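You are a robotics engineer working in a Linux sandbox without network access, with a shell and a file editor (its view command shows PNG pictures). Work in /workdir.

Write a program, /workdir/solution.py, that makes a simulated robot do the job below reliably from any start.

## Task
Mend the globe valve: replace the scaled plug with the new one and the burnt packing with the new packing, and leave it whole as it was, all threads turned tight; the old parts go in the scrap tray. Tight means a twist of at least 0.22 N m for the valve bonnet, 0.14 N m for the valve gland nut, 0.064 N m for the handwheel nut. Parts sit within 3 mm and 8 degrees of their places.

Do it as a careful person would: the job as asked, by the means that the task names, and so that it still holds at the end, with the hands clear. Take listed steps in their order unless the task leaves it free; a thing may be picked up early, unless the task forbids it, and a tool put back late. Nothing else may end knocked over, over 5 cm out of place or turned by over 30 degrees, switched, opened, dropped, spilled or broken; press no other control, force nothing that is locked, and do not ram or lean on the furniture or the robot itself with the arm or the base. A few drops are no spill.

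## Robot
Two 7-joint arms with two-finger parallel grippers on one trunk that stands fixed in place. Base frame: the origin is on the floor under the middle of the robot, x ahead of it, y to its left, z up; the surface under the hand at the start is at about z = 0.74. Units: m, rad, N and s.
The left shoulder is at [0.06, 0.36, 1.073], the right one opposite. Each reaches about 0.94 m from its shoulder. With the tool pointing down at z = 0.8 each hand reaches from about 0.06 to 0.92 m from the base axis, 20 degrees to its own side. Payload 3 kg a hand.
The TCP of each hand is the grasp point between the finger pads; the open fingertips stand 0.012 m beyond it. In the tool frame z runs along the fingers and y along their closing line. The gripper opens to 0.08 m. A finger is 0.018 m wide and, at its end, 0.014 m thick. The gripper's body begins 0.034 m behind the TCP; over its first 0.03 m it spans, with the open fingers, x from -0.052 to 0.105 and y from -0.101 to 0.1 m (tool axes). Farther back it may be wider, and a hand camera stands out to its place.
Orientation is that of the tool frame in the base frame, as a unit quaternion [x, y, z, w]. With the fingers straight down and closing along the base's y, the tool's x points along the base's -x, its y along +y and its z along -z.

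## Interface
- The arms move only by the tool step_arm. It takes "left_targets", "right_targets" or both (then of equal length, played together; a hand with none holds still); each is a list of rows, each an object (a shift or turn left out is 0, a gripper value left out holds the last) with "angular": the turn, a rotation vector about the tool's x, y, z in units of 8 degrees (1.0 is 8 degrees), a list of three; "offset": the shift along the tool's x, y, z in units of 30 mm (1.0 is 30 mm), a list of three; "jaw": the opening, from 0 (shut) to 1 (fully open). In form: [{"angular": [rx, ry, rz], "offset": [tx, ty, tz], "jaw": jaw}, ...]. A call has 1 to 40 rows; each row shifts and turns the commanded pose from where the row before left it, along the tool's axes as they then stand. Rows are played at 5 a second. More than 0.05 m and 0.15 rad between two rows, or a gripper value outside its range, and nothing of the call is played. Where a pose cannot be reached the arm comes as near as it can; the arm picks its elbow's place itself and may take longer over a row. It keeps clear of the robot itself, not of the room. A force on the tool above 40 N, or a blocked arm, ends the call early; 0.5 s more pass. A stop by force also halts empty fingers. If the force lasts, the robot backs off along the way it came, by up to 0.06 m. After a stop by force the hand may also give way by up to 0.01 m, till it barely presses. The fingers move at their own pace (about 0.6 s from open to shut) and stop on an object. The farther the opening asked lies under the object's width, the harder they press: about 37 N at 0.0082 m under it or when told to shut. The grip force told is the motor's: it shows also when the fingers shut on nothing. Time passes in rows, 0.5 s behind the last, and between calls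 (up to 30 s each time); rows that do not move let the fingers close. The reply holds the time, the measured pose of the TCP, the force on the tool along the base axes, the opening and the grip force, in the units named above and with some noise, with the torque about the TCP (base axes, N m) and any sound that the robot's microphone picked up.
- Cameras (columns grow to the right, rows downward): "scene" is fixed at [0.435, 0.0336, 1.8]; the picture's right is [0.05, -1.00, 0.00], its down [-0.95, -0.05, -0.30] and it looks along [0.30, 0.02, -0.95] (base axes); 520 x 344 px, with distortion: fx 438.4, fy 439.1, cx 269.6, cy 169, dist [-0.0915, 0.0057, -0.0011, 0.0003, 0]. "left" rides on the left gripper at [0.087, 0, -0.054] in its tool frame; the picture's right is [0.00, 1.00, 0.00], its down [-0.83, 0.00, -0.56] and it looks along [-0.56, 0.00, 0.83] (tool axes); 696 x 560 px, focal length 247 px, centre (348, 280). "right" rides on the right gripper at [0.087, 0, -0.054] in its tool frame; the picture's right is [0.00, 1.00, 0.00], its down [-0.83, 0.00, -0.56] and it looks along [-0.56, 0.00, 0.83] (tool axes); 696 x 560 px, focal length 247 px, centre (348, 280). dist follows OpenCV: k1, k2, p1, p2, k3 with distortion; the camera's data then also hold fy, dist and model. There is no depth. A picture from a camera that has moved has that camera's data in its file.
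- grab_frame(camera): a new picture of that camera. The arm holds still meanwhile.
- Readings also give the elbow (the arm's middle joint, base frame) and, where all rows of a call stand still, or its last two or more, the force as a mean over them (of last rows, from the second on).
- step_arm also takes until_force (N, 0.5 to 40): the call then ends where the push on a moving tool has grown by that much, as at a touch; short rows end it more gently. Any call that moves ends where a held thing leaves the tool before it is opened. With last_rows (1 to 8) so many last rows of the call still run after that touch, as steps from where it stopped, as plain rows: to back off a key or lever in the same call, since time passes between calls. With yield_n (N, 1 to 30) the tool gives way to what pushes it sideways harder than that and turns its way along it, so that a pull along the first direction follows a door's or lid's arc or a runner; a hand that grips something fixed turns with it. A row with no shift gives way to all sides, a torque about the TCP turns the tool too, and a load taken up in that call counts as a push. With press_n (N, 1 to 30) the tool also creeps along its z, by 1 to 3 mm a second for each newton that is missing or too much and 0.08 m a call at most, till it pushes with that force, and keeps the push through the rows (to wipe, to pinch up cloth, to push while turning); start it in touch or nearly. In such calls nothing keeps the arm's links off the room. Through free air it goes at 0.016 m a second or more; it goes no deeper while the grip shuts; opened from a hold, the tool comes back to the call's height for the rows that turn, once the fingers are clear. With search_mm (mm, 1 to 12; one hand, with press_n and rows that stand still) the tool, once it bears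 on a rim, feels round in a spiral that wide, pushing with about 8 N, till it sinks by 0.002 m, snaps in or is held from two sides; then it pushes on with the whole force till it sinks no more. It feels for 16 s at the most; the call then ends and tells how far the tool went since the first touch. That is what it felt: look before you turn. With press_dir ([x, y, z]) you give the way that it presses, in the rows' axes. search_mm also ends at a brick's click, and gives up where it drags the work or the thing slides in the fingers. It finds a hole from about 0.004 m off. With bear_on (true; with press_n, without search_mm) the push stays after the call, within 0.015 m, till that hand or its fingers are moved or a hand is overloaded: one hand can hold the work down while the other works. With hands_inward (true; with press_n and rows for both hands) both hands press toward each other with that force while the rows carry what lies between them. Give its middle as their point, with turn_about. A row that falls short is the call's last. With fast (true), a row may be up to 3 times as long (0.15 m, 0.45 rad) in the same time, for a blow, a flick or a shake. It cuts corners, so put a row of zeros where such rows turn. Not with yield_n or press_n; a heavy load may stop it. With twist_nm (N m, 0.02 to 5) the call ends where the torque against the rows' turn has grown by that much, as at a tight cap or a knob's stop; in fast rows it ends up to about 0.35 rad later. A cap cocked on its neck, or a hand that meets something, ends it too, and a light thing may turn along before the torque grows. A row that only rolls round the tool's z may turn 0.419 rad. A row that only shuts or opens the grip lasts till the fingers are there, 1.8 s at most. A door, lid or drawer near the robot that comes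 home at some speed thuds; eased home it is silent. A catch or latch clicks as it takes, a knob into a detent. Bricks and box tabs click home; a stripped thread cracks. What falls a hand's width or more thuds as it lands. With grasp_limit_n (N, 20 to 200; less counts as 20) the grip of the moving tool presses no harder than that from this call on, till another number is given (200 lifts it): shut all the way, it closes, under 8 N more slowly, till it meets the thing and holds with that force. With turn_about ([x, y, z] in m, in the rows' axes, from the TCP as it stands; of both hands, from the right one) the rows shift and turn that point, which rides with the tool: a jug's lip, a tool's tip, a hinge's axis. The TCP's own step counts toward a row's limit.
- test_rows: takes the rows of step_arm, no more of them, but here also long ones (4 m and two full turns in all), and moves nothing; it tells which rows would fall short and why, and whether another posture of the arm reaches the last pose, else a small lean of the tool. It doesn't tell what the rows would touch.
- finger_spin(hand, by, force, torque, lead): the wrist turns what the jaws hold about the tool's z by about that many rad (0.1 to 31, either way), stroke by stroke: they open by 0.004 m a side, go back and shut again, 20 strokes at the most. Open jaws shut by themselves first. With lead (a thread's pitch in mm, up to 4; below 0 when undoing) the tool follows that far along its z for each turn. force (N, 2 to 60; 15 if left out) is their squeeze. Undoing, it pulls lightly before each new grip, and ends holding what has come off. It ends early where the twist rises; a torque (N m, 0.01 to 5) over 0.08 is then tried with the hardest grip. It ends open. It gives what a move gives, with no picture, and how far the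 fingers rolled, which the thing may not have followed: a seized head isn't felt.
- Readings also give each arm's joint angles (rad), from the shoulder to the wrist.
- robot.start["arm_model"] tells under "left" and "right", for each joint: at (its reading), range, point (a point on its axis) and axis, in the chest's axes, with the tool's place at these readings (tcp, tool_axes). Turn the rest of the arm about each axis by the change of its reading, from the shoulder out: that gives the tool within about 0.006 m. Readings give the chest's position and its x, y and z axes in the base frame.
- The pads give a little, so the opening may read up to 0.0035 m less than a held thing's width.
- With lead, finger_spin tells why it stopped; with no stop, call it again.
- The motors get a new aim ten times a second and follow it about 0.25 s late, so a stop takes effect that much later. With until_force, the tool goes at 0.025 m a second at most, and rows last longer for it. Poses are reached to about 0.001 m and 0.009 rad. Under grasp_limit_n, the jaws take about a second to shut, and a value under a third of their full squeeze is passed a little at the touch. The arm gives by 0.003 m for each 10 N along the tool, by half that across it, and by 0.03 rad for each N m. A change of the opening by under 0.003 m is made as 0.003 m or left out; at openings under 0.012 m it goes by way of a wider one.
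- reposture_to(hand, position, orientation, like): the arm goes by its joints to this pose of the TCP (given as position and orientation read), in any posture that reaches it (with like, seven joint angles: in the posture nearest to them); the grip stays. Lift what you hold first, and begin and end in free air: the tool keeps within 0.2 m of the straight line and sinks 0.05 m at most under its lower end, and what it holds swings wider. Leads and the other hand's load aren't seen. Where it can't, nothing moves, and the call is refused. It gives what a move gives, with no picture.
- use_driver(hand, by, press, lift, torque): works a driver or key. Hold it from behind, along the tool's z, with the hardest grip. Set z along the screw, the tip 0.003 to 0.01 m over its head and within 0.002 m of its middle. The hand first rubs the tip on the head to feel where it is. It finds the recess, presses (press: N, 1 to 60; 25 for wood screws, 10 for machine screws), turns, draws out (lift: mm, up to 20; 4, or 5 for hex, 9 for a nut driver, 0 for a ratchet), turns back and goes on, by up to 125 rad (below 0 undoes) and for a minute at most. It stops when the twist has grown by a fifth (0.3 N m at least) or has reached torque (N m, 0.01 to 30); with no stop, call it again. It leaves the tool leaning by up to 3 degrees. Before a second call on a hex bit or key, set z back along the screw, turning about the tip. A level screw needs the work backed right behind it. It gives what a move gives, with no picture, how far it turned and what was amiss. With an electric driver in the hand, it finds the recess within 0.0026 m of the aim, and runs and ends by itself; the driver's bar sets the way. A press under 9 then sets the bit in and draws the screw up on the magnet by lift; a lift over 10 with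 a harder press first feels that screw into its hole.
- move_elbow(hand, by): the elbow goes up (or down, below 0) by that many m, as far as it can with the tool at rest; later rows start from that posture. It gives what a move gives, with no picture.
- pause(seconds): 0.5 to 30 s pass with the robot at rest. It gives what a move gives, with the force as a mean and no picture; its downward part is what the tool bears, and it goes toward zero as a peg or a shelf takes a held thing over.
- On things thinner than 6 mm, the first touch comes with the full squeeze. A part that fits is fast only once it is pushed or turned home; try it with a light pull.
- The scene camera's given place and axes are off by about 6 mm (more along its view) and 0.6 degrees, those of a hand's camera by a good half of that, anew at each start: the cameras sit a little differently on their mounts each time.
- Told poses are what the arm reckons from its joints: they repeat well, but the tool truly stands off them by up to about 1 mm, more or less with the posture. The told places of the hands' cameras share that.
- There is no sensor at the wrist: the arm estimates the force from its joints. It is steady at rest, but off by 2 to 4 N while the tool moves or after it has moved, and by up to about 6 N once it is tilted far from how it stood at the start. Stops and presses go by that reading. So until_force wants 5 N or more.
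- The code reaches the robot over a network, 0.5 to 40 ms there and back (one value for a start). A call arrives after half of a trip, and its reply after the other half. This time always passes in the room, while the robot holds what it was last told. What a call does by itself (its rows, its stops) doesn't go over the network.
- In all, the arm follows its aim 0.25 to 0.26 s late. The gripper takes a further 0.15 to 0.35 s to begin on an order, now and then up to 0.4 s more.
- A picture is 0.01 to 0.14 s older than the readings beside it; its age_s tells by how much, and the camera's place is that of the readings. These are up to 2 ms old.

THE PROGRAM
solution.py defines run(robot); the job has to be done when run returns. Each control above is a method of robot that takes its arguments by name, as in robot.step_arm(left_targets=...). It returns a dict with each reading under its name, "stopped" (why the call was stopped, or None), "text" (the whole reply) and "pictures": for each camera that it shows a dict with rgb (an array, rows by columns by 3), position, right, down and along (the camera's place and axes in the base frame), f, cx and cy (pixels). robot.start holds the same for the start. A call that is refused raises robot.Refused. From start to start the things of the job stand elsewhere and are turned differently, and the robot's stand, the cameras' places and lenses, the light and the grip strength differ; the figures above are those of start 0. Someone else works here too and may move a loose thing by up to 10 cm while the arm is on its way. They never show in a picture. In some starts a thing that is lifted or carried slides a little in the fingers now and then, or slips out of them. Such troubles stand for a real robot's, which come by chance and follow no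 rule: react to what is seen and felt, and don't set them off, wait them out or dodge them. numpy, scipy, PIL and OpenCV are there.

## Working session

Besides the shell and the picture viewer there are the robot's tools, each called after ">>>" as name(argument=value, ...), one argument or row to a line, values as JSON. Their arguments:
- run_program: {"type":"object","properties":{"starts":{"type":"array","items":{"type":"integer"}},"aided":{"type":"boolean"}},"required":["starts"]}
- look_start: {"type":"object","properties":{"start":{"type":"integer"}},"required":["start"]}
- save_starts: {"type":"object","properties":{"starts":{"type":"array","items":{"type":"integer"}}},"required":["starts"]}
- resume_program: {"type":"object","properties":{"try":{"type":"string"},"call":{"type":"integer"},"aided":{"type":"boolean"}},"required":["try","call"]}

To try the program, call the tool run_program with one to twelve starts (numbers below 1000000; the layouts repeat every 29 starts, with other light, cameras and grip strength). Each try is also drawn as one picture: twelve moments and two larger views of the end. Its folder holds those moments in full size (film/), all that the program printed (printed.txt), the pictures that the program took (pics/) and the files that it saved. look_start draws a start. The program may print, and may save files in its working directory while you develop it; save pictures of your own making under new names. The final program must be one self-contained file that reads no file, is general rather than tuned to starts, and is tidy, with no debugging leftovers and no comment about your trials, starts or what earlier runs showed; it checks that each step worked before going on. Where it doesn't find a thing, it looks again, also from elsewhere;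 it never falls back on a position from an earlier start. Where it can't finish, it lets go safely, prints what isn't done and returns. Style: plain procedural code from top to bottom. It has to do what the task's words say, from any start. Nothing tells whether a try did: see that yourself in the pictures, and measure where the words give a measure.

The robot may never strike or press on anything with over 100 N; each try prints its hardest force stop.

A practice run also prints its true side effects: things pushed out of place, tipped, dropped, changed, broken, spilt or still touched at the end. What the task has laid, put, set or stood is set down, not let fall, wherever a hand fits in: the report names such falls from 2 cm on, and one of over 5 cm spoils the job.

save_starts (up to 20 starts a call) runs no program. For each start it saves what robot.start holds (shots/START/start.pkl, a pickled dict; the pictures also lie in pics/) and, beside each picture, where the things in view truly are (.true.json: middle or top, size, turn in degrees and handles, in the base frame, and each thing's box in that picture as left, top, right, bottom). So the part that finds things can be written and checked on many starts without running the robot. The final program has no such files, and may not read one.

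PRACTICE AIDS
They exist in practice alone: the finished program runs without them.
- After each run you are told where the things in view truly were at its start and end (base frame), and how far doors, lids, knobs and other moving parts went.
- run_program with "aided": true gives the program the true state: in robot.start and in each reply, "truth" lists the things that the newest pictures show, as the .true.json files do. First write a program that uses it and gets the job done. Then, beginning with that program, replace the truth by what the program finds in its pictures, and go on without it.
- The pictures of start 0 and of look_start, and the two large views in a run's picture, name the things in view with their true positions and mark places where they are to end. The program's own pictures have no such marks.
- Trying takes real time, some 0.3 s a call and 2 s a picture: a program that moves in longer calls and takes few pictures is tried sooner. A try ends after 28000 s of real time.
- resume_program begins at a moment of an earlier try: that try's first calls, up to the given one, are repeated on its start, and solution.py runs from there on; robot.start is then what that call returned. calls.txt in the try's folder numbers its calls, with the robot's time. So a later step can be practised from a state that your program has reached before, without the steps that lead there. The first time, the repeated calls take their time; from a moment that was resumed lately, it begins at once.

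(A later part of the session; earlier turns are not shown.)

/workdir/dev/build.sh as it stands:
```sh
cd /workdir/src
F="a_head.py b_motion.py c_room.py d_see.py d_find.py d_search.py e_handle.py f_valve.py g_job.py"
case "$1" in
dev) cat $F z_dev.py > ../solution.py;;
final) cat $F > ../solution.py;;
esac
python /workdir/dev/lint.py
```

```bash
cd /workdir && cat src/f_valve.py
```

```text
# ---------------------------------------------------------------- work on the valve

def on_axis(height):
    return scene['valve'] + UP * height


def valve_top():
    return max([z + PARTS[name]['tall'] for name, z in fitted.items()] + [BODY_TOP])


def valve_hands():
    """The hands that reach the valve with the tool upright, the right one first."""
    hands = [hand for hand in ('right', 'left') if distance(hand, scene['valve']) < REACH - 0.005]
    return hands or [min(SIDE, key=lambda hand: distance(hand, scene['valve']))]


def over_valve(hand, height, yaw, opening):
    """Brings the hand over the valve, finds the valve's axis afresh and returns the view."""
    pose = make_pose(on_axis(height), yaw)
    if np.linalg.norm(aim[hand][:2] - pose[:2]) < 0.01 and np.hypot(*aim[hand][4:]) < 0.1:
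        glide(hand, at_height(aim[hand], pose[2]))
        glide(hand, pose, opening)
    else:
        travel(hand, pose, opening)
    return see_valve(hand)


def hold_wheel(hand):
    """Grips the handwheel from the side, so that the spindle cannot turn."""
    yaw = -SIDE[hand] * np.radians(80)
    pose = make_pose(on_axis(0.158) - 0.003 * heading(yaw), yaw, np.radians(84))
    above = shifted(pose, UP * 0.05 - 0.03 * heading(yaw))
    travel(hand, at_height(above, TRAVEL + 0.06), 0.08)
    glide(hand, above)
    see_valve(hand)
    pose[:3] = on_axis(0.158) - 0.003 * heading(yaw)
    glide(hand, shifted(pose, UP * 0.02))
    link['holding'] = hand
    if feel(hand, pose, force=10, step=0.004):
        raise Setback('something is in the way of the hand that holds the wheel')
    if abs(set_jaws(hand, 0) - PARTS['wheel']['jaws']) > 0.004:
        raise Setback('the wheel is not in the fingers')


def release_wheel():
    hand = link['holding']
    if hand:
        go_home(OTHER[hand])
        set_jaws(hand, 0.08)
        link['holding'] = None
        glide(hand, shifted(aim[hand], UP * 0.03 - 0.07 * heading(aim[hand][3])))
        go_home(hand)


def stroke_ends(hand):
    """The smallest and the greatest yaw that the wrist's last joint allows here."""
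    now = reading(hand, 'joint angles')[6]
    low, high = link['roll range'][hand]
    return sorted(aim[hand][3] + SIDE[hand] * (angle - now) for angle in (low + 0.3, high - 0.3))


def roll_poses(hand, start, end, height, climb):
    return [make_pose(on_axis(height + climb * k), start + (end - start) * k) for k in (0, 1)]


def orbit_poses(hand, start, end, height, climb):
    """The tilted hand circles the bonnet's neck, with the spindle between its palm and its camera."""
    poses = []
    for k in np.linspace(0, 1, int(np.ceil(abs(end - start) / 0.26)) + 1):
        toward = start + (end - start) * k
        point = on_axis(height + climb * k) - 0.003 * heading(toward)
        poses.append(make_pose(point, toward - SIDE[hand] * np.pi, np.radians(38), toward))
    return poses


def unscrew(hand, name, poses_for, start, end):
    """Turns a part, stroke by stroke, till it follows a light pull. It ends in the fingers."""
    (turns, pitch), size, share = THREADS[name], PARTS[name], (end - start) / TURN
    shut, wide = jaw_row(0), jaw_row(size['jaws'] + 0.012)
    set_jaws(hand, 0)
    for stroke in range(int(2.2 * turns / share)):
        if abs(reading(hand, 'opening') - size['jaws']) > 0.0035:
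            raise Setback(f'the fingers are not on the {name}')
        climb = np.clip(size['seat'] + turns * pitch - fitted[name], 0, pitch * share)
        poses = poses_for(hand, start, end, fitted[name] + size['grip'], climb)
        move(hand, *poses[1:], turn=0.4 if stroke else 0.2, fast=True)
        fitted[name] += climb
        if fitted[name] > size['seat'] + 0.85 * turns * pitch:
            move(hand, shifted(poses[-1], UP * 0.0045), step=0.0023, after=[{}, {}])
            if tool(hand)[0][2] - poses[-1][2] > 0.003:
                return
            move(hand, poses[-1])
        back = poses_for(hand, end, start, fitted[name] + size['grip'], 0)
        move(hand, *back[1:], turn=0.42, before=[wide], after=[shut], fast=True)
    raise Setback(f'the {name} does not come off its thread')


def descend_on(hand, name, yaw):
    """Brings the open fingers down round a part on the valve."""
    height = max(fitted[name] + PARTS[name]['grip'], LOWEST_OVER_SPINDLE if 'spindle' in fitted else 0.0)
    over_valve(hand, valve_top() + 0.03, bearing(hand, scene['valve']), clearing(name))
    if abs(yaw - aim[hand][3]) > 0.3:
        glide(hand, make_pose(aim[hand][:3], yaw))
    glide(hand, make_pose(on_axis(height + 0.012), yaw))
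    if feel(hand, make_pose(on_axis(height), yaw), force=8, step=0.004):
        if aim[hand][2] > on_axis(height)[2] + 0.002:
            lose(name, scene['valve'])
            raise Setback(f'something is in the way of the fingers at the {name}')
    if name == 'washer':    # the fingertips feel for the wheel's rim, to stay just clear of its spokes
        touched = feel(hand, shifted(aim[hand], -UP * 0.006), step=0.001)
        move(hand, shifted(aim[hand], UP * (0.001 if touched else 0.006)))


def draw_off(hand):
    """Lifts the held part straight up till it is clear of the valve; one that sticks is lowered back."""
    name, start = held[hand]['name'], aim[hand]
    lift = on_axis(valve_top() + 0.008 + 0.025 * (name == 'spindle'))[2] - held_foot(hand)[2]
    try:
        if feel(hand, shifted(start, UP * max(lift, 0.005)), force=14, step=0.005):
            play(hand, [{}, {}])
            raise Caught(f'the {name} is caught on the valve')
    except Setback:
        held.pop(hand, None)
        lose(name, scene['valve'])
        feel(hand, at_height(aim[hand], start[2]), step=0.003)
        set_jaws(hand, clearing(name))
        raise


def unscrew_from_above(hand, name):
    yaw = mid_yaw(hand, scene['valve']) - 2.3
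    descend_on(hand, name, yaw)
    unscrew(hand, name, roll_poses, yaw, stroke_ends(hand)[1])
    close_on(hand, name, tool(hand)[0] - UP * PARTS[name]['grip'], np.eye(3))
    draw_off(hand)


def lift_off(hand, name):
    descend_on(hand, name, bearing(hand, scene['valve']))
    close_on(hand, name, on_axis(fitted[name]), np.eye(3))
    draw_off(hand)


def unscrew_bonnet():
    """Undoes the bonnet and leaves it resting on its thread."""
    hand = valve_hands()[0]
    height, ahead = fitted['bonnet'] + PARTS['bonnet']['grip'], bearing(hand, scene['valve'])
    over_valve(hand, SPINDLE_TIP + 0.03, ahead, 0.046)
    rise(hand)
    untwist(hand, 0.3)
    while True:
        start, end = sorted([ahead + SIDE[hand] * scene['orbit'], ahead - SIDE[hand] * np.radians(10)])
        poses = orbit_poses(hand, start, end, height, 0)
        behind = shifted(poses[0], -0.04 * heading(start) + UP * 0.01)
        scene['orbit'] = max(scene['orbit'] - 0.2, 0.8)
        if scene['orbit'] == 0.8 or reachable(hand, at_height(behind, TRAVEL), behind, *poses):
            break
    travel(hand, behind)
    glide(hand, shifted(poses[0], -0.012 * heading(start)))
    try:
        if feel(hand, poses[0], force=8, step=0.004):
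            raise Setback('something is in the way of the fingers at the bonnet')
        unscrew(hand, 'bonnet', orbit_poses, start, end)
        feel(hand, shifted(aim[hand], -UP * 0.008))
    finally:
        set_jaws(hand, 0.046)
        glide(hand, shifted(aim[hand], UP * 0.01 - 0.065 * axes_of(aim[hand])[:, 2] * [1, 1, 0]))
        glide(hand, make_pose([*aim[hand][:2], TRAVEL], aim[hand][3]))
    for name in fitted.keys() & {'bonnet', 'old packing'}:
        fitted[name] = PARTS[name]['seat'] + BONNET_LIFT


def lower_onto(hand, rest, mouth, yaw):
    """Lowers the held part onto the valve till its foot is at the rest height; it stays in the fingers."""
    name = held[hand]['name']
    travel(hand, carrying_pose(hand, on_axis(mouth + 0.025), bearing(hand, scene['valve'])))
    see_held(hand, see_valve(hand))
    if abs(standing_tilt(held[hand]['axes'][:, 2])) > 0.12:
        raise Setback(f'the {name} has swung in the fingers')
    goal = carrying_pose(hand, on_axis(rest - 0.003), yaw)
    if 'spindle' in fitted:
        goal[2] = max(goal[2], on_axis(LOWEST_OVER_SPINDLE)[2])
    if abs(yaw - aim[hand][3]) > 0.6:
        glide(hand, at_height(goal, aim[hand][2]))
    glide(hand, carrying_pose(hand, on_axis(mouth + 0.006), yaw))
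    for nudge in range(12):
        aside = 0.0008 * np.sqrt(nudge) * heading(yaw + 2.4 * nudge)
        if nudge:
            move(hand, shifted(aim[hand], UP * 0.003), at_height(shifted(goal, aside), aim[hand][2] + 0.003))
        if not feel(hand, shifted(goal, aside), step=0.003) or held_foot(hand)[2] < on_axis(rest + 0.003)[2]:
            return
    raise Setback(f'the {name} does not go onto the valve')


def screw_down(hand, name, turns, pitch):
    """Runs the held part down its thread to a little short of its seat."""
    start, end, size = stroke_ends(hand)[0], aim[hand][3], PARTS[name]
    share, height = (end - start) / TURN, held_foot(hand)[2] - TABLE - 0.0008
    shut, wide = jaw_row(0), jaw_row(size['jaws'] + 0.012)
    move(hand, *[carrying_pose(hand, on_axis(height - pitch * share * k), end - share * TURN * k)
                 for k in np.linspace(0, 1, 15)[1:]], turn=0.4, fast=True)
    del held[hand]
    done = share
    while True:
        fitted[name] = size['seat'] + pitch * (turns - done)
        share = min(share, turns - 0.15 - done)
        if share < 0.01:
            break
        first, last = roll_poses(hand, end, end - share * TURN, fitted[name] + size['grip'] - 0.0005, -pitch * share)
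        move(hand, first, turn=0.42, before=[wide], after=[shut], fast=True)
        move(hand, last, turn=0.4, fast=True)
        done += share
    move(hand, make_pose(aim[hand][:3], (start + end) / 2), turn=0.42, before=[wide], fast=True)


def tighten(hand, name, torque):
    """Twists a part on till it stands still under the torque, or gives no more than the pads do three times over."""
    size, firm = PARTS[name], 0
    set_jaws(hand, 0)
    for asked in [torque] * 10 + [0.8 * torque] * 6:    # weak fingers slip a little under the full torque
        if reading(hand, 'opening') < size['jaws'] - 0.004:
            set_jaws(hand, clearing(name))
            lose(name, scene['valve'])
            raise Setback(f'the fingers are not on the {name}')
        text = call('finger_spin', hand=hand, by=7, force=30, torque=asked, lead=1000 * THREADS[name][1])['text']
        adopt_measured(hand)
        told = re.search(r'fingers rolled: *(-?[\d.]+)', text)
        rolled = abs(float(told[1])) if told and 'torque asked' in text else np.inf
        firm = firm + 1 if rolled < 0.45 else 0
        if (rolled < 0.1 or firm == 3) and reading(hand, 'opening') > size['jaws']:
            return
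        move(hand, at_height(aim[hand], on_axis(size['seat'] + size['grip'])[2]))
    raise Setback(f'the {name} does not get tight')


def square_spindle():
    """Turns the spindle's square in line with the valve by pinching it between the flat pads."""
    hand = valve_hands()[0]
    ahead = bearing(hand, scene['valve'])
    see_valve_yaw([over_valve(hand, SPINDLE_TIP + 0.03, ahead, 0.022)])
    yaw = ahead + wrap(scene['valve yaw'] - ahead, np.pi / 2)
    glide(hand, make_pose(on_axis(SPINDLE_TIP + 0.016), yaw))
    if feel(hand, make_pose(on_axis(0.1695), yaw), force=8, step=0.005):
        raise Setback('something is in the way of the fingers at the spindle')
    for twist in (0.5, -0.5, 0.25):
        if set_jaws(hand, 0) < 0.0083:
            move(hand, make_pose(on_axis(0.1695), yaw), after=[jaw_row(0.022)])
            return
        move(hand, make_pose(on_axis(0.1695), yaw + twist), before=[jaw_row(0.022)])
    raise Setback('the square of the spindle does not line up')


def square_wheel():
    """Turns the handwheel till its spokes are in line with the valve, and a little past that to take up the play."""
    hand = valve_hands()[0]
    for _ in range(4):
        ahead = bearing(hand, scene['valve'])
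        view = over_valve(hand, SPINDLE_TIP + 0.03, ahead, 0.08)
        see_valve_yaw([view])
        turn = wrap(scene['valve yaw'] - spoke_yaw(view, on_axis(fitted['wheel'] + 0.005)), np.pi / 2)
        if abs(turn) < np.radians(4):
            return
        descend_on(hand, 'wheel', ahead)
        poses = [make_pose(aim[hand][:3], ahead + turn + past) for past in (np.copysign(0.07, turn), 0.0)]
        move(hand, *poses, turn=0.04, before=[jaw_row(0)], after=[{}, {}, jaw_row(clearing('wheel'))])
    raise Setback('the spokes of the handwheel do not line up')
```

>>> resume_program(
  try="047_start81",
  call=646,
  aided=true,
)

```text
start 81: the program ran to its end; ended at 1035 s after 21 calls; force stops 0; side effects: none; picture: runs/048_start81/film.png
truly, at the start (base frame, m): new plug middle [0.733, 0.137, 0.765], turned -2.0 degrees; new packing middle [0.789, 0.139, 0.745], turned 153.0 degrees; red handwheel middle [0.685, 0.03, 0.9], turned -90.0 degrees; wheel washer middle [0.685, 0.03, 0.907], turned -90.0 degrees; valve bonnet middle [0.685, 0.03, 0.836], turned -90.0 degrees; valve gland nut middle [0.685, 0.03, 0.868], turned -90.0 degrees; handwheel nut middle [0.685, 0.03, 0.916], turned -90.0 degrees; globe scrap top [0.667, -0.183, 0.744], turned -112.0 degrees; valve spares board middle [0.665, 0.27, 0.75], turned -95.0 degrees; scrap tray middle [0.667, -0.183, 0.751], turned -112.0 degrees; globe valve body middle [0.685, 0.03, 0.781], turned -90.0 degrees
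truly, at the end (base frame, m): new plug middle [0.685, 0.031, 0.813], turned -55.0 degrees; new packing middle [0.685, 0.031, 0.866], turned 125.0 degrees; red handwheel middle [0.685, 0.031, 0.9], turned -89.0 degrees; wheel washer middle [0.685, 0.031, 0.907], turned -75.0 degrees; valve bonnet middle [0.685, 0.031, 0.836], turned -7.0 degrees; valve gland nut middle [0.685, 0.031, 0.868], turned 143.0 degrees; handwheel nut middle [0.685, 0.031, 0.916], turned 173.0 degrees; scaled plug middle [0.661, -0.203, 0.769], turned -107.0 degrees; burnt packing middle [0.674, -0.165, 0.749], turned 6.0 degrees; globe scrap top [0.667, -0.183, 0.744], turned -112.0 degrees; yellow duster middle [0.468, -0.695, 0.759], its own corners [[0.572, -0.774, 0.756], [0.505, -0.677, 0.743], [0.465, -0.539, 0.741], [0.385, -0.783, 0.741]], 35% lying open
```

```bash
cd /workdir && cat runs/048_start81/printed.txt | tail -20; echo '{"resume":"047_start87","step":19}' > dev/cfg.json; sh dev/build.sh dev
```

```text
unused {'time', 'os'}
lines 1881 long []
```

>>> resume_program(
  try="047_start87",
  call=695,
  aided=true,
)

```text
start 87: the program ran to its end; ended at 1094 s after 18 calls; force stops 0; side effects: none; picture: runs/049_start87/film.png
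truly, at the start (base frame, m): new plug middle [0.866, 0.223, 0.765], turned -129.0 degrees; new packing middle [0.867, 0.365, 0.745], turned -106.0 degrees; red handwheel middle [0.735, 0.03, 0.9], turned -90.0 degrees; wheel washer middle [0.735, 0.03, 0.907], turned -90.0 degrees; valve bonnet middle [0.735, 0.03, 0.836], turned -90.0 degrees; valve gland nut middle [0.735, 0.03, 0.868], turned -90.0 degrees; handwheel nut middle [0.735, 0.03, 0.916], turned -90.0 degrees; globe scrap top [0.708, -0.192, 0.744], turned -68.0 degrees; valve spares board middle [0.724, 0.303, 0.75], turned -81.0 degrees; scrap tray middle [0.708, -0.192, 0.751], turned -68.0 degrees
truly, at the end (base frame, m): new plug middle [0.734, 0.03, 0.813], turned -170.0 degrees; new packing middle [0.734, 0.03, 0.866], turned -170.0 degrees; red handwheel middle [0.734, 0.03, 0.9], turned -90.0 degrees; wheel washer middle [0.734, 0.03, 0.907], turned -47.0 degrees; valve bonnet middle [0.734, 0.03, 0.836], turned -20.0 degrees; valve gland nut middle [0.734, 0.03, 0.868], turned 116.0 degrees; handwheel nut middle [0.734, 0.03, 0.916], turned 164.0 degrees; scaled plug middle [0.716, -0.211, 0.769], turned -112.0 degrees; burnt packing middle [0.703, -0.174, 0.749], turned -104.0 degrees; globe scrap top [0.709, -0.192, 0.744], turned -68.0 degrees; yellow duster middle [0.518, -0.695, 0.759], its own corners [[0.621, -0.775, 0.756], [0.554, -0.677, 0.743], [0.515, -0.539, 0.741], [0.435, -0.784, 0.741]], 35% lying open
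```

```bash
cd /workdir && cat runs/049_start87/printed.txt | tail -20; echo ----; cat runs/048_start81/printed.txt | tail; echo ----; cat dev/yw.py; echo ----; cat src/z_dev.py
```

```text
----
----
import glob,pickle,sys
for d in sorted(glob.glob('/workdir/runs/'+sys.argv[1]+'_*')):
    out=[];last=None
    lg=open(d+'/log.txt').read()
    import re
    m=re.search(r'=== step 16 .* call=(\d+)',lg)
    if not m: continue
    c=int(m[1])
    for f in sorted(glob.glob(d+'/p*.pkl')):
        n=int(f[-8:-4])
        if n<c: continue
        k=pickle.load(open(f,'rb'))['known']
        t=tuple(int(k[x]['yaw'])+90 for x in ('globe valve body','valve spindle','red handwheel'))
        if t!=last: out.append(f'{n-c}:%d,%d,%d'%t)
        last=t
    print(d[-7:],' '.join(out))
----


# ---- development hooks
import builtins, pickle, time, json, os, traceback, functools
np.set_printoptions(precision=4, suppress=True, linewidth=220)
LOG = open('log.txt', 'a')
def log(*a): builtins.print(*a, file=LOG, flush=True)
def print(*a): log('!!', *a)
KNOWN, COUNT, DEPTH, LAST = {}, [0], [0], {}
CFG = json.load(open('/workdir/dev/cfg.json'))
NAMES = {'nut': 'handwheel nut', 'wheel': 'red handwheel', 'gland': 'valve gland nut', 'follower': 'gland follower', 'old packing': 'burnt packing', 'washer': 'wheel washer',
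         'new packing': 'new packing', 'bonnet': 'valve bonnet', 'spindle': 'valve spindle', 'old plug': 'scaled plug', 'new plug': 'new plug'}
_call = call
def call(control, **a):
    if COUNT[0] == 0:
        for t in link['robot'].start.get('truth', []): KNOWN[t['name']] = t
    try: r = _call(control, **a)
    except Setback as e: log('   refused', e); raise
    COUNT[0] += 1
    for t in r.get('truth', []): KNOWN[t['name']] = t
    ind = ' ' * DEPTH[0]
    if control == 'test_rows':
        if 'fall short' in r['text']: log(ind, f'#{COUNT[0]} test', r['text'][:150])
        return r
    if control == 'pause': return r
    h = a.get('hand') or a.get('camera') or ('left' if 'left_targets' in a else 'right')
    if control == 'grab_frame':
        pic = r['pictures'][h]; n = f'p{COUNT[0]:04d}'
        cv2.imwrite(n + '.png', pic['rgb'][..., ::-1])
        st = {k: v for k, v in link['readings'].items() if k not in ('pictures', 'text', 'arm_model', 'truth')}
        tag = ' '.join(f.name for f in traceback.extract_stack()[-12:-1] if f.name not in ('g', 'persist', 'run', 'look'))
        pickle.dump(dict(pic={k: v for k, v in pic.items() if k != 'rgb'}, state=st, hand=h, tag=tag, known=dict(KNOWN), held=held, loose=loose, fitted=fitted, lost=lost, settled=True,
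                         holding=link['holding'], shoulder=link['shoulder'], cameras=cameras, scene={k: v for k, v in scene.items() if k not in ('bare', 'first views')}), open(n + '.pkl', 'wb'))
        log(ind, f'#{COUNT[0]} pic {h}')
        return r
    p, R = tool(h)
    o = {k: v for k, v in a.items() if 'targets' not in k and k not in ('hand', 'fast', 'position', 'orientation', 'like')}
    rows = a.get(h + '_targets', []); q = r[h + '_joint angles']
    log(ind, f"#{COUNT[0]} [{r['time']:.0f}] {h[0]} {control[:4]} n={len(rows)} {o or ''} p={p} yaw={np.degrees(aim[h][3]):.0f} t={np.degrees(np.hypot(*aim[h][4:])):.0f} d={((p-aim[h][:3])*1000).round(1)} F={r[h+'_contact_force']} Mz={r[h+'_moment'][2]} w={r[h+'_opening']} q3={q[2]:.1f} q7={q[6]:.1f}")
    for l in r['text'].split('\n'):
        if not l.startswith(('time', 'left_', 'right_', 'chest', 'left joints', 'right joints', 'stops so far')): log(ind, '     |', l.replace("the force on the tool changed by as much as was asked; the commanded pose now lies on the row's line, as far along as the tool got", 'touch'))
    return r
def traced(f):
    @functools.wraps(f)
    def g(*a, **k):
        log(' ' * DEPTH[0] + '>', f.__name__, *[x for x in a if isinstance(x, (str, float, int))], f"t={link['readings']['time']:.0f}")
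        DEPTH[0] += 1
        try: return f(*a, **k)
        except Setback as e: log(' ' * DEPTH[0] + '< Setback', f.__name__, e); raise
        finally: DEPTH[0] -= 1
    return g
for _n in 'survey hold_wheel release_wheel unscrew unscrew_bonnet unscrew_from_above lift_off draw_off set_down fetch pick_up lower_onto screw_down tighten square_spindle search search_table inspect seen_on_valve felt_on_valve make_safe'.split():
    globals()[_n] = traced(globals()[_n])
def watch(name, report):
    f = globals()[name]
    def g(*a, **k):
        r = f(*a, **k)
        try: report(r, *a, **k)
        except Exception as e: log('   (report)', name, repr(e))
        return r
    globals()[name] = g
def mm(v): return (1000 * np.array(v)).round(1)
def off(name, foot, axes):
    t = KNOWN.get(NAMES[name])
    return '-' if not t else f"err={mm(middle_of(name, foot, axes) - t['centre'])} tilt={np.degrees(np.arccos(np.clip(axes[2, 2], -1, 1))):.0f}/{t['tilt']}"
watch('refine', lambda r, v, n, *a: LAST.setdefault('loose', []).append(round(float(r[0]), 2)))
watch('fit_valve', lambda r, *a: LAST.update(valve=r[0]))
watch('fit_rigid', lambda r, *a: LAST.update(rigid=r[0]))
watch('see_loose', lambda r, v, n, near: log('@L', n, bool(r), sorted(LAST.pop('loose', []))[-2:], *((off(n, loose[n]['foot'], loose[n]['axes']), loose[n]['floor']) if r else ())))
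watch('likely_places', lambda r, v, n, *a: len(v) > 1 and (LAST.pop('loose', 0), log('@P', n, [(round(float(f[0]), 2), *f[1][:2].round(3).tolist(), int(np.degrees(f[2]))) for f, *_ in r[:4]])))
watch('see_valve', lambda r, h: log('@V', round(LAST['valve'], 2), scene['valve'][:2], mm(scene['valve'] - KNOWN['globe valve body']['centre'])[:2] if KNOWN else ''))
watch('see_valve_yaw', lambda r, v: log('@Y', round(LAST['rigid'], 2), round(np.degrees(scene['valve yaw'])), KNOWN.get('globe valve body', {}).get('yaw', -90) + 90))
watch('find_tray', lambda r, *a: log('@T', r, scene['tray'], KNOWN.get('scrap tray', {}).get('centre')))
watch('find_leaflet', lambda r, *a: log('@F', round(LAST['rigid'], 2), scene.get('leaflet'), KNOWN.get('globe valve leaflet', {}).get('centre')))
watch('height_on_valve', lambda r, v, n: log('@H', n, r and mm(r - rest_height(n)), LAST.get('height'), KNOWN and r and mm(r + TABLE - KNOWN[NAMES[n]]['foot_top_z'][0])))
watch('see_held', lambda r, h, v: log('@G', held[h]['name'], mm(held[h]['foot']), round(np.degrees(standing_tilt(held[h]['axes'][:, 2])), 1), off(held[h]['name'], held_foot(h), tool(h)[1] @ held[h]['axes'])))
_see_held = see_held
def see_held(h, v):
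    log('@g', held[h]['name'], mm(held[h]['foot']), off(held[h]['name'], held_foot(h), tool(h)[1] @ held[h]['axes'])); _see_held(h, v)
_persist = persist
STEP = [0]
STORES = ('aim', 'command', 'held', 'loose', 'lost', 'fitted', 'scene', 'cameras', 'KNOWN')
def persist(task, step, *a):
    STEP[0] += 1
    res = CFG.get('resume')
    if res:
        k = CFG['step']
        if STEP[0] < k: return
        if STEP[0] == k:
            st = pickle.load(open(f'/workdir/runs/{res}/state{k}.pkl', 'rb'))
            for n in STORES: globals()[n].clear(); globals()[n].update(st[n])
            link.update(st['link']); COUNT[0] = st['count']
            scene['first views'] = pickle.load(open(f'/workdir/runs/{res}/state2.pkl', 'rb'))['scene']['first views']
    if STEP[0] > CFG.get('last', 99) or STEP[0] in CFG.get('skip', []): return
    st = {n: globals()[n] for n in STORES}
    if STEP[0] > 2: st['scene'] = {k: v for k, v in scene.items() if k != 'first views'}
    st.update(link={k: v for k, v in link.items() if k not in ('robot', 'readings')}, count=COUNT[0])
    pickle.dump(st, open(f'state{STEP[0]}.pkl', 'wb'))
    log(f"=== step {STEP[0]} {task} call={COUNT[0]} t={link['readings']['time']:.0f}")
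    return _persist(task, step, *a)
if CFG.get('extra'): exec(open('/workdir/dev/' + CFG['extra']).read())
_run = run
def run(robot):
    if 'arm_model' not in robot.start:
        s0 = pickle.load(open('/workdir/shots/0/start.pkl', 'rb'))
        robot.start['arm_model'] = s0['arm_model']
    try: _run(robot)
    except Exception: log('Error', traceback.format_exc()); builtins.print(traceback.format_exc()[-150:])
    for n, t in KNOWN.items():
        if 'centre' in t: log('END', n, t['centre'], t.get('yaw'), t.get('tilt'))
```

```bash
cd /workdir && for r in 047_start87 049_start87 047_start81 048_start81; do echo == $r; grep -E '^END (valve spindle|handwheel nut|red handwheel|valve gland nut|valve bonnet|globe valve body)' runs/$r/log.txt; grep '!!' runs/$r/log.txt | tail -3; done; echo; cut -c1-190 runs/049_start87/log.txt | head -50
```

```text
== 047_start87
END red handwheel [0.734, 0.03, 0.9] -79.0 0
END valve bonnet [0.734, 0.03, 0.836] -20.0 0
END valve gland nut [0.734, 0.03, 0.868] 116.0 0
END handwheel nut [0.734, 0.03, 0.916] 171.0 0
END globe valve body [0.734, 0.03, 0.781] -90.0 0
END valve spindle [0.734, 0.03, 0.87] -80.0 0
!! Setback while trying to take off the handwheel: the wheel slipped in the fingers.
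!! The valve is mended.
== 049_start87
END red handwheel [0.734, 0.03, 0.9] -90.0 0
END valve bonnet [0.734, 0.03, 0.836] -20.0 0
END valve gland nut [0.734, 0.03, 0.868] 116.0 0
END handwheel nut [0.734, 0.03, 0.916] 164.0 0
END globe valve body [0.734, 0.03, 0.781] -90.0 0
END valve spindle [0.734, 0.03, 0.87] -86.0 0
!! The valve is mended.
== 047_start81
END red handwheel [0.684, 0.031, 0.9] -102.0 0
END valve bonnet [0.685, 0.031, 0.836] -7.0 0
END valve gland nut [0.685, 0.031, 0.868] 143.0 0
END handwheel nut [0.685, 0.031, 0.916] 161.0 0
END globe valve body [0.685, 0.031, 0.781] -90.0 0
END valve spindle [0.685, 0.031, 0.87] -102.0 0
!! The valve is mended.
== 048_start81
END red handwheel [0.685, 0.031, 0.9] -89.0 0
END valve bonnet [0.685, 0.031, 0.836] -7.0 0
END valve gland nut [0.685, 0.031, 0.868] 143.0 0
END handwheel nut [0.685, 0.031, 0.916] 173.0 0
END globe valve body [0.685, 0.031, 0.781] -90.0 0
END valve spindle [0.685, 0.031, 0.87] -91.0 0
!! The valve is mended.

=== step 19 turn the handwheel to where it stood call=695 t=1074
 #696 [1076] r step n=1  p=[0.7321 0.0295 0.9446] yaw=30 t=0 d=[-0.1 -0.2 -0.9] F=[-0.2, -0.8, 1.1] Mz=0.11 w=0.0797 q3=0.2 q7=0.1
 #697 [1077] r step n=1  p=[0.7322 0.0295 0.9447] yaw=30 t=0 d=[ 0.  -0.2 -0.8] F=[-0.2, -0.9, 1.1] Mz=0.1 w=0.0797 q3=0.2 q7=0.1
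 #699 pic right
@V 0.72 [0.7329 0.0301] [-1.1  0.1]
@Y 0.55 0 0.0
 #700 [1079] r step n=1  p=[0.7321 0.0295 0.9522] yaw=30 t=0 d=[-0.1 -0.2  0.2] F=[0.8, -0.5, -2.3] Mz=0.13 w=0.0797 q3=0.2 q7=0.1
 #701 [1080] r step n=1  p=[0.7329 0.0305 0.952 ] yaw=30 t=0 d=[-0.   0.4  0. ] F=[0.7, -0.2, -1.4] Mz=0.18 w=0.0678 q3=0.2 q7=0.1
 #703 pic right
@V 0.71 [0.7329 0.0301] [-1.1  0.1]
 #704 [1082] r step n=1  p=[0.7328 0.0302 0.9192] yaw=30 t=0 d=[-0.1  0.1 -0.8] F=[-0.1, 0.7, -1.0] Mz=0.08 w=0.0678 q3=0.2 q7=0.1
 #705 [1083] r step n=3 {'until_force': 8} p=[0.7326 0.0303 0.9078] yaw=30 t=0 d=[-0.3  0.2 -0.2] F=[1.3, -0.8, 0.8] Mz=0.02 w=0.0678 q3=0.2 q7=0.1
 #706 [1087] r step n=13  p=[0.7328 0.0301 0.9079] yaw=19 t=0 d=[-0.1 -0.  -0.1] F=[-1.6, 1.0, 1.4] Mz=0.04 w=0.0678 q3=0.2 q7=0.3
 #707 [1088] r step n=1  p=[0.7334 0.0295 0.9445] yaw=19 t=0 d=[ 0.5 -0.6 -1. ] F=[-0.3, 1.9, 0.3] Mz=0.06 w=0.0678 q3=0.2 q7=0.3
 #708 [1089] r step n=2  p=[0.7328 0.0304 0.9452] yaw=30 t=0 d=[-0.1  0.3 -0.3] F=[-1.5, 0.4, 0.7] Mz=-0.07 w=0.0797 q3=0.2 q7=0.1
 #710 pic right
@V 0.73 [0.733 0.03 ] [-1. -0.]
@Y 0.56 0 0.0
=== step 20 have both old parts in the tray call=710 t=1090
!! The valve is mended.
> make_safe t=1090
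 > release_wheel t=1090
 #711 [1091] r step n=2  p=[0.7325 0.0304 1.0305] yaw=30 t=0 d=[-0.4  0.3  0.5] F=[0.0, -1.2, 0.3] Mz=0.11 w=0.0797 q3=0.2 q7=0.0
 #713 [1094] r step n=11  p=[ 0.3903 -0.5099  1.1016] yaw=0 t=0 d=[ 0.2  0.2 -1.4] F=[0.8, 1.6, 1.1] Mz=0.02 w=0.0797 q3=-0.2 q7=-0.3
END new plug [0.734, 0.03, 0.813] -170.0 0
END new packing [0.734, 0.03, 0.866] -170.0 0
END red handwheel [0.734, 0.03, 0.9] -90.0 0
END wheel washer [0.734, 0.03, 0.907] -47.0 0
END valve bonnet [0.734, 0.03, 0.836] -20.0 0
END valve gland nut [0.734, 0.03, 0.868] 116.0 0
END handwheel nut [0.734, 0.03, 0.916] 164.0 0
END valve spares board [0.724, 0.303, 0.75] -81.0 0
END scrap tray [0.709, -0.192, 0.751] -68.0 0
END globe valve body [0.734, 0.03, 0.781] -90.0 0
END yellow duster [0.518, -0.695, 0.759] None None
END globe valve leaflet [1.011, -0.012, 0.873] -87.0 0
END valve spindle [0.734, 0.03, 0.87] -86.0 0
END gland follower [0.734, 0.03, 0.876] -91.0 0
END burnt packing [0.703, -0.174, 0.749] -104.0 0
END scaled plug [0.716, -0.211, 0.769] -112.0 0
```

```bash
cd /workdir && cat src/a_head.py src/b_motion.py src/c_room.py
```

```text
"""Mends a globe valve: strips it, swaps its plug and packing, and builds it up again."""
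import re
from itertools import product

import cv2
import numpy as np
from scipy.optimize import least_squares
from scipy.spatial.transform import Rotation

TABLE = 0.74
SIDE = {'left': 1, 'right': -1}
OTHER = {'left': 'right', 'right': 'left'}
UP = np.array([0.0, 0.0, 1.0])
DOWN = np.diag([-1.0, 1.0, -1.0])
TURN = 2 * np.pi
TRAVEL = TABLE + 0.23
REACH = 0.79
FINGERTIP = 0.012
CLEARANCE = 0.014   # how much wider than a part the fingers open to pass round it
TIGHT = 100     # the cost of a pose in which the hand barely fits
MAP_CELL = 0.002
CHROMA = 2.0    # how much more a change of hue counts toward an edge than one of brightness
FAINT = 0.015   # the slope of brightness, per pixel, at which an edge begins to count
CRISP = 0.05    # the slope of an edge that is more than a shadow's

# Metres. grip: the TCP over the part's foot; seat: the foot over the table in the whole valve.
# least: the score at which a fit in a picture counts as that part.
PARTS = {
    'nut': dict(tall=0.013, wide=0.017, jaws=0.016, grip=0.0145, seat=0.169, colour='brass', least=0.5),
    'washer': dict(tall=0.004, wide=0.025, jaws=0.0245, grip=0.0135, seat=0.165, colour='blue', least=0.4),
    'wheel': dict(tall=0.010, wide=0.056, jaws=0.0535, grip=0.013, seat=0.155, colour='red', least=0.35),
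    'gland': dict(tall=0.032, wide=0.029, jaws=0.0288, grip=0.033, seat=0.112, colour='brass', least=0.42),
    'follower': dict(tall=0.009, wide=0.017, jaws=0.0166, grip=0.0158, seat=0.131, colour='steel', least=0.52),
    'old packing': dict(tall=0.011, wide=0.017, jaws=0.0166, grip=0.0135, seat=0.120, colour='burnt', least=0.48),
    'new packing': dict(tall=0.011, wide=0.017, jaws=0.0166, grip=0.0135, seat=0.120, colour='white', least=0.38),
    'bonnet': dict(tall=0.048, wide=0.042, jaws=0.028, grip=0.040, seat=0.072, colour='copper', least=0.3),
    'spindle': dict(tall=0.0915, wide=0.042, jaws=0.0085, grip=0.065, seat=0.084, colour='copper', least=0.3),
    'old plug': dict(tall=0.050, wide=0.021, jaws=0.0112, grip=0.047, seat=0.048, colour='scale', least=0.28),
    'new plug': dict(tall=0.050, wide=0.021, jaws=0.0112, grip=0.047, seat=0.048, colour='brass', least=0.28),
}
REVERSIBLE = ('washer', 'wheel', 'follower', 'old packing', 'new packing')
# The tilts, in degrees, at which parts can lie that do not simply lie level.
LYING = {'old plug': (80, 98), 'new plug': (80, 98), 'spindle': (102,), 'wheel': (), 'washer': ()}
# Half sections of the turned parts: radius and height in millimetres.
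PACKING = [(0, 0), (5.5, 0), (8.6, 0.3), (8.6, 10.7), (5.5, 11), (0, 11)]
PLUG = [(0, 0), (3.8, 0.6), (3.8, 10), (7.8, 10.3), (10.6, 14), (10.6, 18), (7.4, 20.3), (7.4, 34.5), (5.7, 35),
        (5.7, 49.5), (0, 50)]
SECTIONS = {
    'body': [(0, 72), (20.2, 72), (14.2, 75.5), (14.2, 82), (11.5, 82), (0, 82)],
    'bonnet': [(0, 0), (15.7, 0), (20.7, 0), (20.7, 15.6), (14.5, 21.2), (13.7, 39.5), (9.3, 40), (9.3, 47.5),
               (5.8, 48), (0, 48)],
    'spindle': [(0, 0), (4.9, 0), (4.9, 71.3), (2.3, 80), (2.3, 91), (0, 91.5)],
    'follower': [(0, 0), (5.9, 0), (8.5, 0.4), (8.5, 8.6), (5.9, 9), (0, 9)],
    'gland': [(0, 0), (10.5, 0), (14.7, 0.2), (14.7, 31), (5.6, 32), (0, 32)],
    'wheel': [(21, 2.7), (25.8, 0), (27.6, 2.9), (27.6, 7.2), (22.7, 10), (21, 7.3)],
    'washer': [(0, 0), (12.6, 0), (12.6, 3.7), (3, 4), (0, 4)],
    'nut': [(0, 0), (2.8, 0), (6.4, 0), (6.4, 3), (8.8, 3.1), (8.8, 12.7), (3.2, 13.2), (0, 13.2)],
    'old packing': PACKING, 'new packing': PACKING, 'old plug': PLUG, 'new plug': PLUG,
}
# Logarithms of brightness, red over green and green over blue, all against the table; their spreads; and the mean
# likeness to that colour over a part in plain view.
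COLOURS = {
    'table': ((-0.1, 0, 0), (0.35, 0.06, 0.08), 0.5),
    'yellow': ((0.1, 0.23, 1.09), (0.6, 0.12, 0.3), 0.5),
    'brass': ((-0.2, 0.24, 0.68), (0.7, 0.1, 0.22), 0.5),
    'copper': ((-0.6, 0.41, 0.52), (0.6, 0.12, 0.2), 0.4),
    'red': ((-0.8, 0.96, 0.07), (0.7, 0.3, 0.2), 0.3),
    'blue': ((-0.5, -0.42, -0.34), (0.6, 0.2, 0.2), 0.3),
    'burnt': ((-1.2, 0.12, 0.14), (0.45, 0.12, 0.17), 0.25),
    'scale': ((-0.7, 0.0, 0.2), (0.5, 0.08, 0.12), 0.4),
    'white': ((0.5, 0.03, 0.06), (0.28, 0.06, 0.09), 0.18),
    'steel': ((-0.1, 0.01, 0.02), (0.45, 0.06, 0.1), 0.3),
}
SHADES = (0.0, 0.3, 0.6)    # how much the hand's shadow may take off the brightness
# Turns of each thread and its pitch.
THREADS = {'nut': (6, 0.0008), 'gland': (4, 0.0013), 'bonnet': (4, 0.0015)}
FLOORS = {'table': TABLE, 'tray': TABLE + 0.004, 'board': TABLE + 0.009, 'base': TABLE + 0.018}
BASE_SIZE = np.array([0.09, 0.14])
TRAY_SIZE = np.array([0.12, 0.10])
LEAFLET_WIDTH = 0.42
PAD_SHIFT = np.array([-0.0004, 0, -0.0024])
BODY_TOP = 0.082
BONNET_LIFT = 0.006
BONNET_HANG = 0.013
SPINDLE_TIP = 0.1755
LOWEST_OVER_SPINDLE = SPINDLE_TIP - 0.032

link = {}       # the robot and its newest readings
aim = {}        # hand: pose as x, y, z, yaw and the two parts of its lean
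command = {}    # hand: position and axes that the robot has been told to hold
held = {}       # hand: name, foot and axes of the part in the tool's frame
loose = {}      # name: foot, axes and floor of a part that is off the valve
lost = {}       # name: where a part that has to be looked for was last
fitted = {}     # name: height of the foot over the table, for parts on the valve
opinions = {}   # name: a place, and for each look at the part there which axes it spoke for and how much
cameras = {}    # hand: shift and turn of the camera on its mount, and the table's colour in it
scene = {}      # valve, tray, leaflet, the map of the bare table and the first views of it


class Setback(Exception):
    """A step did not work."""


class Missing(Setback):
    """A search has not found a part."""


class Caught(Setback):
    """A part would not come off the valve."""


# ---------------------------------------------------------------- where the parts are

def standing(name, height):
    """The height on the valve of a part and, with the spindle, of the bonnet that comes along with it."""
    bonnet = height - PARTS['spindle']['seat'] + PARTS['bonnet']['seat'] + BONNET_LIFT
    return {name: height, 'bonnet': bonnet} if name == 'spindle' else {name: height}


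def forget(name):
    loose.pop(name, None)
    lost.pop(name, None)
    for part in standing(name, 0.0):
        fitted.pop(part, None)


def lose(name, last):
    """Notes that a part has to be looked for, and where it was last."""
    forget(name)
    lost[name] = np.array([*last[:2], TABLE])


def rest_height(name):
    """Where a part belongs now; those on the bonnet stand higher till it is screwed home."""
    raised = name in ('old packing', 'new packing', 'follower', 'gland') and 'bonnet' in fitted
    return PARTS[name]['seat'] + (fitted['bonnet'] - PARTS['bonnet']['seat'] if raised else 0.0)


def note_fitted(name, height):
    forget(name)
    fitted.update(standing(name, height))


# ---------------------------------------------------------------- poses and motion

def spin(angle):
    return Rotation.from_rotvec([0, 0, angle]).as_matrix()


def heading(angle):
    return np.array([np.cos(angle), np.sin(angle), 0.0])


def make_pose(point, yaw, tilt=0.0, toward=None):
    """Tool pose with this yaw, its fingers tilted from straight down toward a direction."""
    toward = yaw if toward is None else toward
    return np.array([*point, yaw, tilt * np.sin(toward), -tilt * np.cos(toward)])


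def axes_of(pose):
    return Rotation.from_rotvec([pose[4], pose[5], 0]).as_matrix() @ spin(pose[3]) @ DOWN


def swing(start, end):
    """The shortest turn from one direction to another, as a rotation vector."""
    normal = np.cross(start, end)
    size = np.linalg.norm(normal)
    return normal / max(size, 1e-12) * np.arctan2(size, start @ end)


def pose_of(point, axes, near_yaw):
    lean = swing(-UP, axes[:, 2])
    flat = Rotation.from_rotvec(-lean).as_matrix() @ axes @ DOWN
    yaw = near_yaw + wrap(np.arctan2(flat[1, 0], flat[0, 0]) - near_yaw)
    return np.array([*point, yaw, lean[0], lean[1]])


def wrap(angle, period=TURN):
    return (angle + period / 2) % period - period / 2


def apart(point, other):
    """How far two points lie apart on the level."""
    return np.linalg.norm(np.subtract(point[:2], other[:2]))


def shifted(pose, by):
    return np.array([*(pose[:3] + by), *pose[3:]])


def at_height(pose, z):
    return shifted(pose, UP * (z - pose[2]))


def reading(hand, name):
    return link['readings'][f'{hand}_{name}']


def tool(hand):
    return np.array(reading(hand, 'position')), Rotation.from_quat(reading(hand, 'orientation')).as_matrix()


def from_shoulder(hand, point):
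    return np.asarray(point)[:2] - link['shoulder'][hand][:2]


def bearing(hand, point):
    x, y = from_shoulder(hand, point)
    return np.arctan2(y, x)


def distance(hand, point):
    return np.linalg.norm(from_shoulder(hand, point))


def mid_yaw(hand, point):
    """The yaw at which the wrist's last joint stands in the middle of its range."""
    return bearing(hand, point) + SIDE[hand] * np.mean(link['roll range'][hand])


def call(control, **arguments):
    try:
        reply = getattr(link['robot'], control)(**arguments)
    except link['robot'].Refused as refusal:
        raise Setback(f'{control} was refused: {refusal}')
    if 'time' in reply:
        link['readings'] = reply
    return reply


def adopt_measured(hand):
    point, axes = tool(hand)
    aim[hand] = pose_of(point, axes, bearing(hand, point) + SIDE[hand] * reading(hand, 'joint angles')[6])
    command[hand] = point, axes


def plan(hand, poses, step, turn):
    """Rows through the poses, rounded as the robot rounds them, and where they end."""
    last, (point, axes), rows = aim[hand], command[hand], []
    for pose in poses:
        change = pose - last
        count = int(np.ceil(max(np.linalg.norm(change[:3]) / step, np.linalg.norm(change[3:]) / turn, 1) - 1e-6))
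        for k in range(1, count + 1):
            between = last + change * k / count
            offset = np.round(axes.T @ (between[:3] - point), 4)
            angular = np.round(Rotation.from_matrix(axes.T @ axes_of(between)).as_rotvec(), 3)
            point, axes = point + axes @ offset, axes @ Rotation.from_rotvec(angular).as_matrix()
            rows.append({'offset': (offset / 0.03).tolist(), 'angular': (angular / np.radians(8)).tolist()})
        last = pose
    return rows, (point, axes)


def reachable(hand, *poses):
    rows, _ = plan(hand, poses, 0.25, 0.5)
    try:
        return 'fall short' not in call('test_rows', **{hand + '_targets': rows[:40]})['text']
    except Setback:
        return False


def jaw_row(opening):
    return {'jaw': float(np.clip(opening / 0.08, 0, 1))}


def play(hand, rows, **options):
    """Plays rows. True if a touch that was asked for ended them; any other stop is a setback."""
    for first in range(0, len(rows), 40):
        reply = call('step_arm', **{hand + '_targets': rows[first:first + 40]}, **options)
        stopped = reply['stopped'] or ''
        short = 'out of reach' in reply['text']
        if stopped or short:
            break
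    if short or (stopped and "row's line" not in reply['text']):
        adopt_measured(hand)
    if hand in held and reading(hand, 'opening') < 0.85 * held[hand]['width']:
        adopt_measured(hand)
        name = held.pop(hand)['name']
        lose(name, aim[hand])
        raise Setback(f'the {name} slipped in the fingers')
    if short or (stopped and 'until_force' not in options):
        raise Setback(f'the {hand} arm did not get through: {stopped or "out of reach"}')
    return bool(stopped)


def move(hand, *poses, step=0.045, turn=0.13, before=(), after=(), opening=None, **options):
    rows, command[hand] = plan(hand, poses, step, turn)
    aim[hand] = poses[-1]
    if opening is not None:
        rows[0].update(jaw_row(opening))
    return play(hand, [*before, *rows, *after], **options)


def glide(hand, pose, opening=None):
    """A move through free air; it also trims away drift between the plan and the readings."""
    rolling = abs(pose[3] - aim[hand][3]) > 0.6
    step = 0.045 if hand in held else 0.06
    move(hand, pose, step=step, turn=0.3 if rolling else 0.18, opening=opening, fast=True)
    (point, axes), (seen_point, seen_axes) = command[hand], tool(hand)
    error = Rotation.from_matrix(seen_axes @ axes.T).as_rotvec()
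    command[hand] = point + 0.1 * (seen_point - point), Rotation.from_rotvec(0.1 * error).as_matrix() @ axes


def feel(hand, pose, force=6, step=0.002):
    """Goes slowly and straight to a pose. True if it touched something on the way."""
    start = aim[hand]
    way = (pose - start)[:3] / max(np.linalg.norm((pose - start)[:3]), 1e-9)
    touched = move(hand, pose, step=step, until_force=force)
    if touched and aim[hand] is pose:
        back = way * (way @ (tool(hand)[0] - pose[:3]))
        aim[hand] = shifted(pose, back)
        command[hand] = command[hand][0] + back, command[hand][1]
    return touched


def set_jaws(hand, opening):
    play(hand, [jaw_row(opening)])
    return reading(hand, 'opening')


def rise(hand):
    if aim[hand][2] < TRAVEL - 0.03:
        glide(hand, at_height(aim[hand], TRAVEL))


def reposture(hand, pose):
    """Goes by the joints to a place high over a pose, with the elbow over the line from shoulder to hand."""
    height, ahead = max(aim[hand][2], pose[2], TRAVEL + 0.08), bearing(hand, pose)
    if aim[hand][2] < height - 0.01 and reachable(hand, at_height(aim[hand], height)):
        glide(hand, at_height(aim[hand], height))
    call('reposture_to', hand=hand, position=[*pose[:2].tolist(), float(height)],
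         orientation=Rotation.from_matrix(axes_of(pose)).as_quat().tolist(),
         like=np.array([-SIDE[hand] * ahead, 0.4, 0, 1.5, 0, 1.2, SIDE[hand] * (pose[3] - ahead)]).tolist())
    adopt_measured(hand)


def untwist(hand, limit=0.55):
    """Straightens an arm whose elbow has wandered sideways, if it can be done."""
    if abs(reading(hand, 'joint angles')[2]) > limit and hand not in held and np.hypot(*aim[hand][4:]) < 0.3:
        try:
            reposture(hand, aim[hand])
        except Setback as setback:
            print(f'The {hand} arm keeps its posture: {setback}.')


def cross(hand, pose, opening=None):
    """A move high over the table; by the joints if the arm cannot follow the straight line."""
    untwist(hand)
    if not reachable(hand, pose):
        reposture(hand, pose)
    glide(hand, pose, opening)


def travel(hand, pose, opening=None):
    """Up, across and down to a pose, with the other arm out of the way."""
    go_home(OTHER[hand])
    link['home'].discard(hand)
    rise(hand)
    cross(hand, at_height(pose, max(pose[2], TRAVEL)), opening)
    if pose[2] < TRAVEL - 1e-4:
        glide(hand, pose)


def go_home(hand):
    """Takes a hand out of the other's way; with a part in it, it stays low over the table."""
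    if hand not in link['home'] and hand != link['holding']:
        rise(hand)
        if hand in held:
            cross(hand, make_pose(scene['valve'] + [-0.17, 0.22 * SIDE[hand], 0.23], 0.0))
        else:
            glide(hand, at_height(aim[hand], max(aim[hand][2], TRAVEL + 0.06)))
            cross(hand, make_pose(link['shoulder'][hand] + [0.33, 0.15 * SIDE[hand], 0.03], 0.0))
        link['home'].add(hand)


# ---------------------------------------------------------------- room for the hand

def box_points(xs, ys, zs, spacing=0.012):
    grid = [np.linspace(a, b, int(np.ceil(abs(b - a) / spacing)) + 1) for a, b in (xs, ys, zs)]
    return np.stack(np.meshgrid(*grid), -1).reshape(-1, 3)


HAND_BODY = np.vstack([
    box_points((-0.02, 0.02), (-0.10, 0.10), (-0.10, -0.034)),
    box_points((-0.052, -0.028), (-0.03, 0.03), (-0.078, -0.042)),
    box_points((0.074, 0.108), (-0.022, 0.022), (-0.08, -0.047)),
    box_points((0.02, 0.074), (-0.022, 0.022), (-0.08, -0.062)),
    box_points((-0.045, 0.045), (-0.045, 0.045), (-0.26, -0.10), 0.02),
])


def finger_points(opening):
    pad = box_points((-0.009, 0.009), (0, 0.014), (-0.006, FINGERTIP), 0.007)
    bar = box_points((-0.009, 0.009), (0.004, 0.016), (-0.034, -0.006), 0.007)
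    bar[:, 1] -= 0.7 * (bar[:, 2] + 0.006)
    finger = np.vstack([pad, bar]) + [0, opening / 2, 0]
    return np.vstack([finger, finger * [1, -1, 1]])


def box_gap(points, middle, yaw, size, top):
    local = (points - [*middle[:2], 0]) @ spin(yaw)
    beyond = np.column_stack([np.abs(local[:, :2]) - np.array(size) / 2, points[:, 2] - top])
    return np.linalg.norm(np.maximum(beyond, 0), axis=1) + np.minimum(beyond.max(1), 0)


def rod_gap(points, foot, axis, length, radius):
    along = (points - foot) @ axis
    across = np.linalg.norm(points - foot - np.outer(along, axis), axis=1)
    beyond = np.column_stack([across - radius, np.abs(along - length / 2) - length / 2])
    return np.linalg.norm(np.maximum(beyond, 0), axis=1) + np.minimum(beyond.max(1), 0)


def clutter_gap(points):
    """Distance from the flat things on the table, such as the board and the tray."""
    corner, distances = scene['bare']
    across = sample(distances, (points - corner)[:, 1::-1] / MAP_CELL)
    above = points[:, 2] - TABLE - 0.022
    return np.where(across > 0, np.hypot(across, np.maximum(above, 0)), above)


def gap(points, skip=None):
    """Distance of each point from the valve, the tray's walls, the leaflet and the loose parts."""
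    valve, yaw = scene['valve'], scene['valve yaw']
    gaps = [box_gap(points, valve, yaw, BASE_SIZE, FLOORS['base']),
            box_gap(points, valve, yaw, (0.04, 0.106), TABLE + 0.066),
            rod_gap(points, valve, UP, BODY_TOP, 0.025)]
    gaps += [box_gap(points, valve + side * heading(yaw + np.pi / 2), yaw, (0.068, 0.016), TABLE + 0.072)
             for side in (-0.044, 0.044)]
    gaps += [rod_gap(points, valve + UP * z, UP, PARTS[name]['tall'], PARTS[name]['wide'] / 2)
             for name, z in fitted.items()]
    gaps += [rod_gap(points, part['foot'], part['axes'][:, 2], PARTS[name]['tall'], PARTS[name]['wide'] / 2)
             for name, part in loose.items() if name != skip]
    if 'tray' in scene:
        gaps.append(np.maximum(box_gap(points, *scene['tray'], TRAY_SIZE + 0.002, TABLE + 0.022),
                               -box_gap(points, *scene['tray'], TRAY_SIZE - 0.01, np.inf)))
    if 'leaflet' in scene:
        middle, yaw = scene['leaflet']
        local = (points - middle) @ spin(yaw)
        gaps.append(np.maximum(0.38 * local[:, 2] - 0.92 * local[:, 0], np.abs(local[:, 1]) - LEAFLET_WIDTH / 2))
    return np.min(gaps, 0)


def room(pose, opening, skip=None):
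    """How much room the hand has at a pose and on its way down to it."""
    axes = axes_of(pose)
    body = HAND_BODY @ axes.T + pose[:3]
    fingers = finger_points(opening) @ axes.T + pose[:3]
    return min(body[:, 2].min() - TABLE + 0.004, gap(body).min(), clutter_gap(body).min(),
               gap(fingers, skip).min() + 0.004, gap(np.vstack([body, fingers]) + UP * 0.06, skip).min() + 0.004)


def free_spot(hands, margin=0.07):
    """A bare place in front of the valve that these hands reach."""
    valve = scene['valve']
    spots = box_points((-0.29, -0.13), (-0.3, 0.3), (0, 0), 0.01) + valve
    space = np.minimum(gap(spots), clutter_gap(spots))
    cost = np.linalg.norm(spots - valve, axis=1) + 10 * np.maximum(margin - space, 0)
    for hand in hands:
        away = np.linalg.norm(spots[:, :2] - link['shoulder'][hand][:2], axis=1)
        cost += 0.3 * np.abs(away - 0.5) + 20 * np.maximum(away - 0.72, 0) + 20 * np.maximum(0.36 - away, 0)
    return spots[np.argmin(cost)]
```

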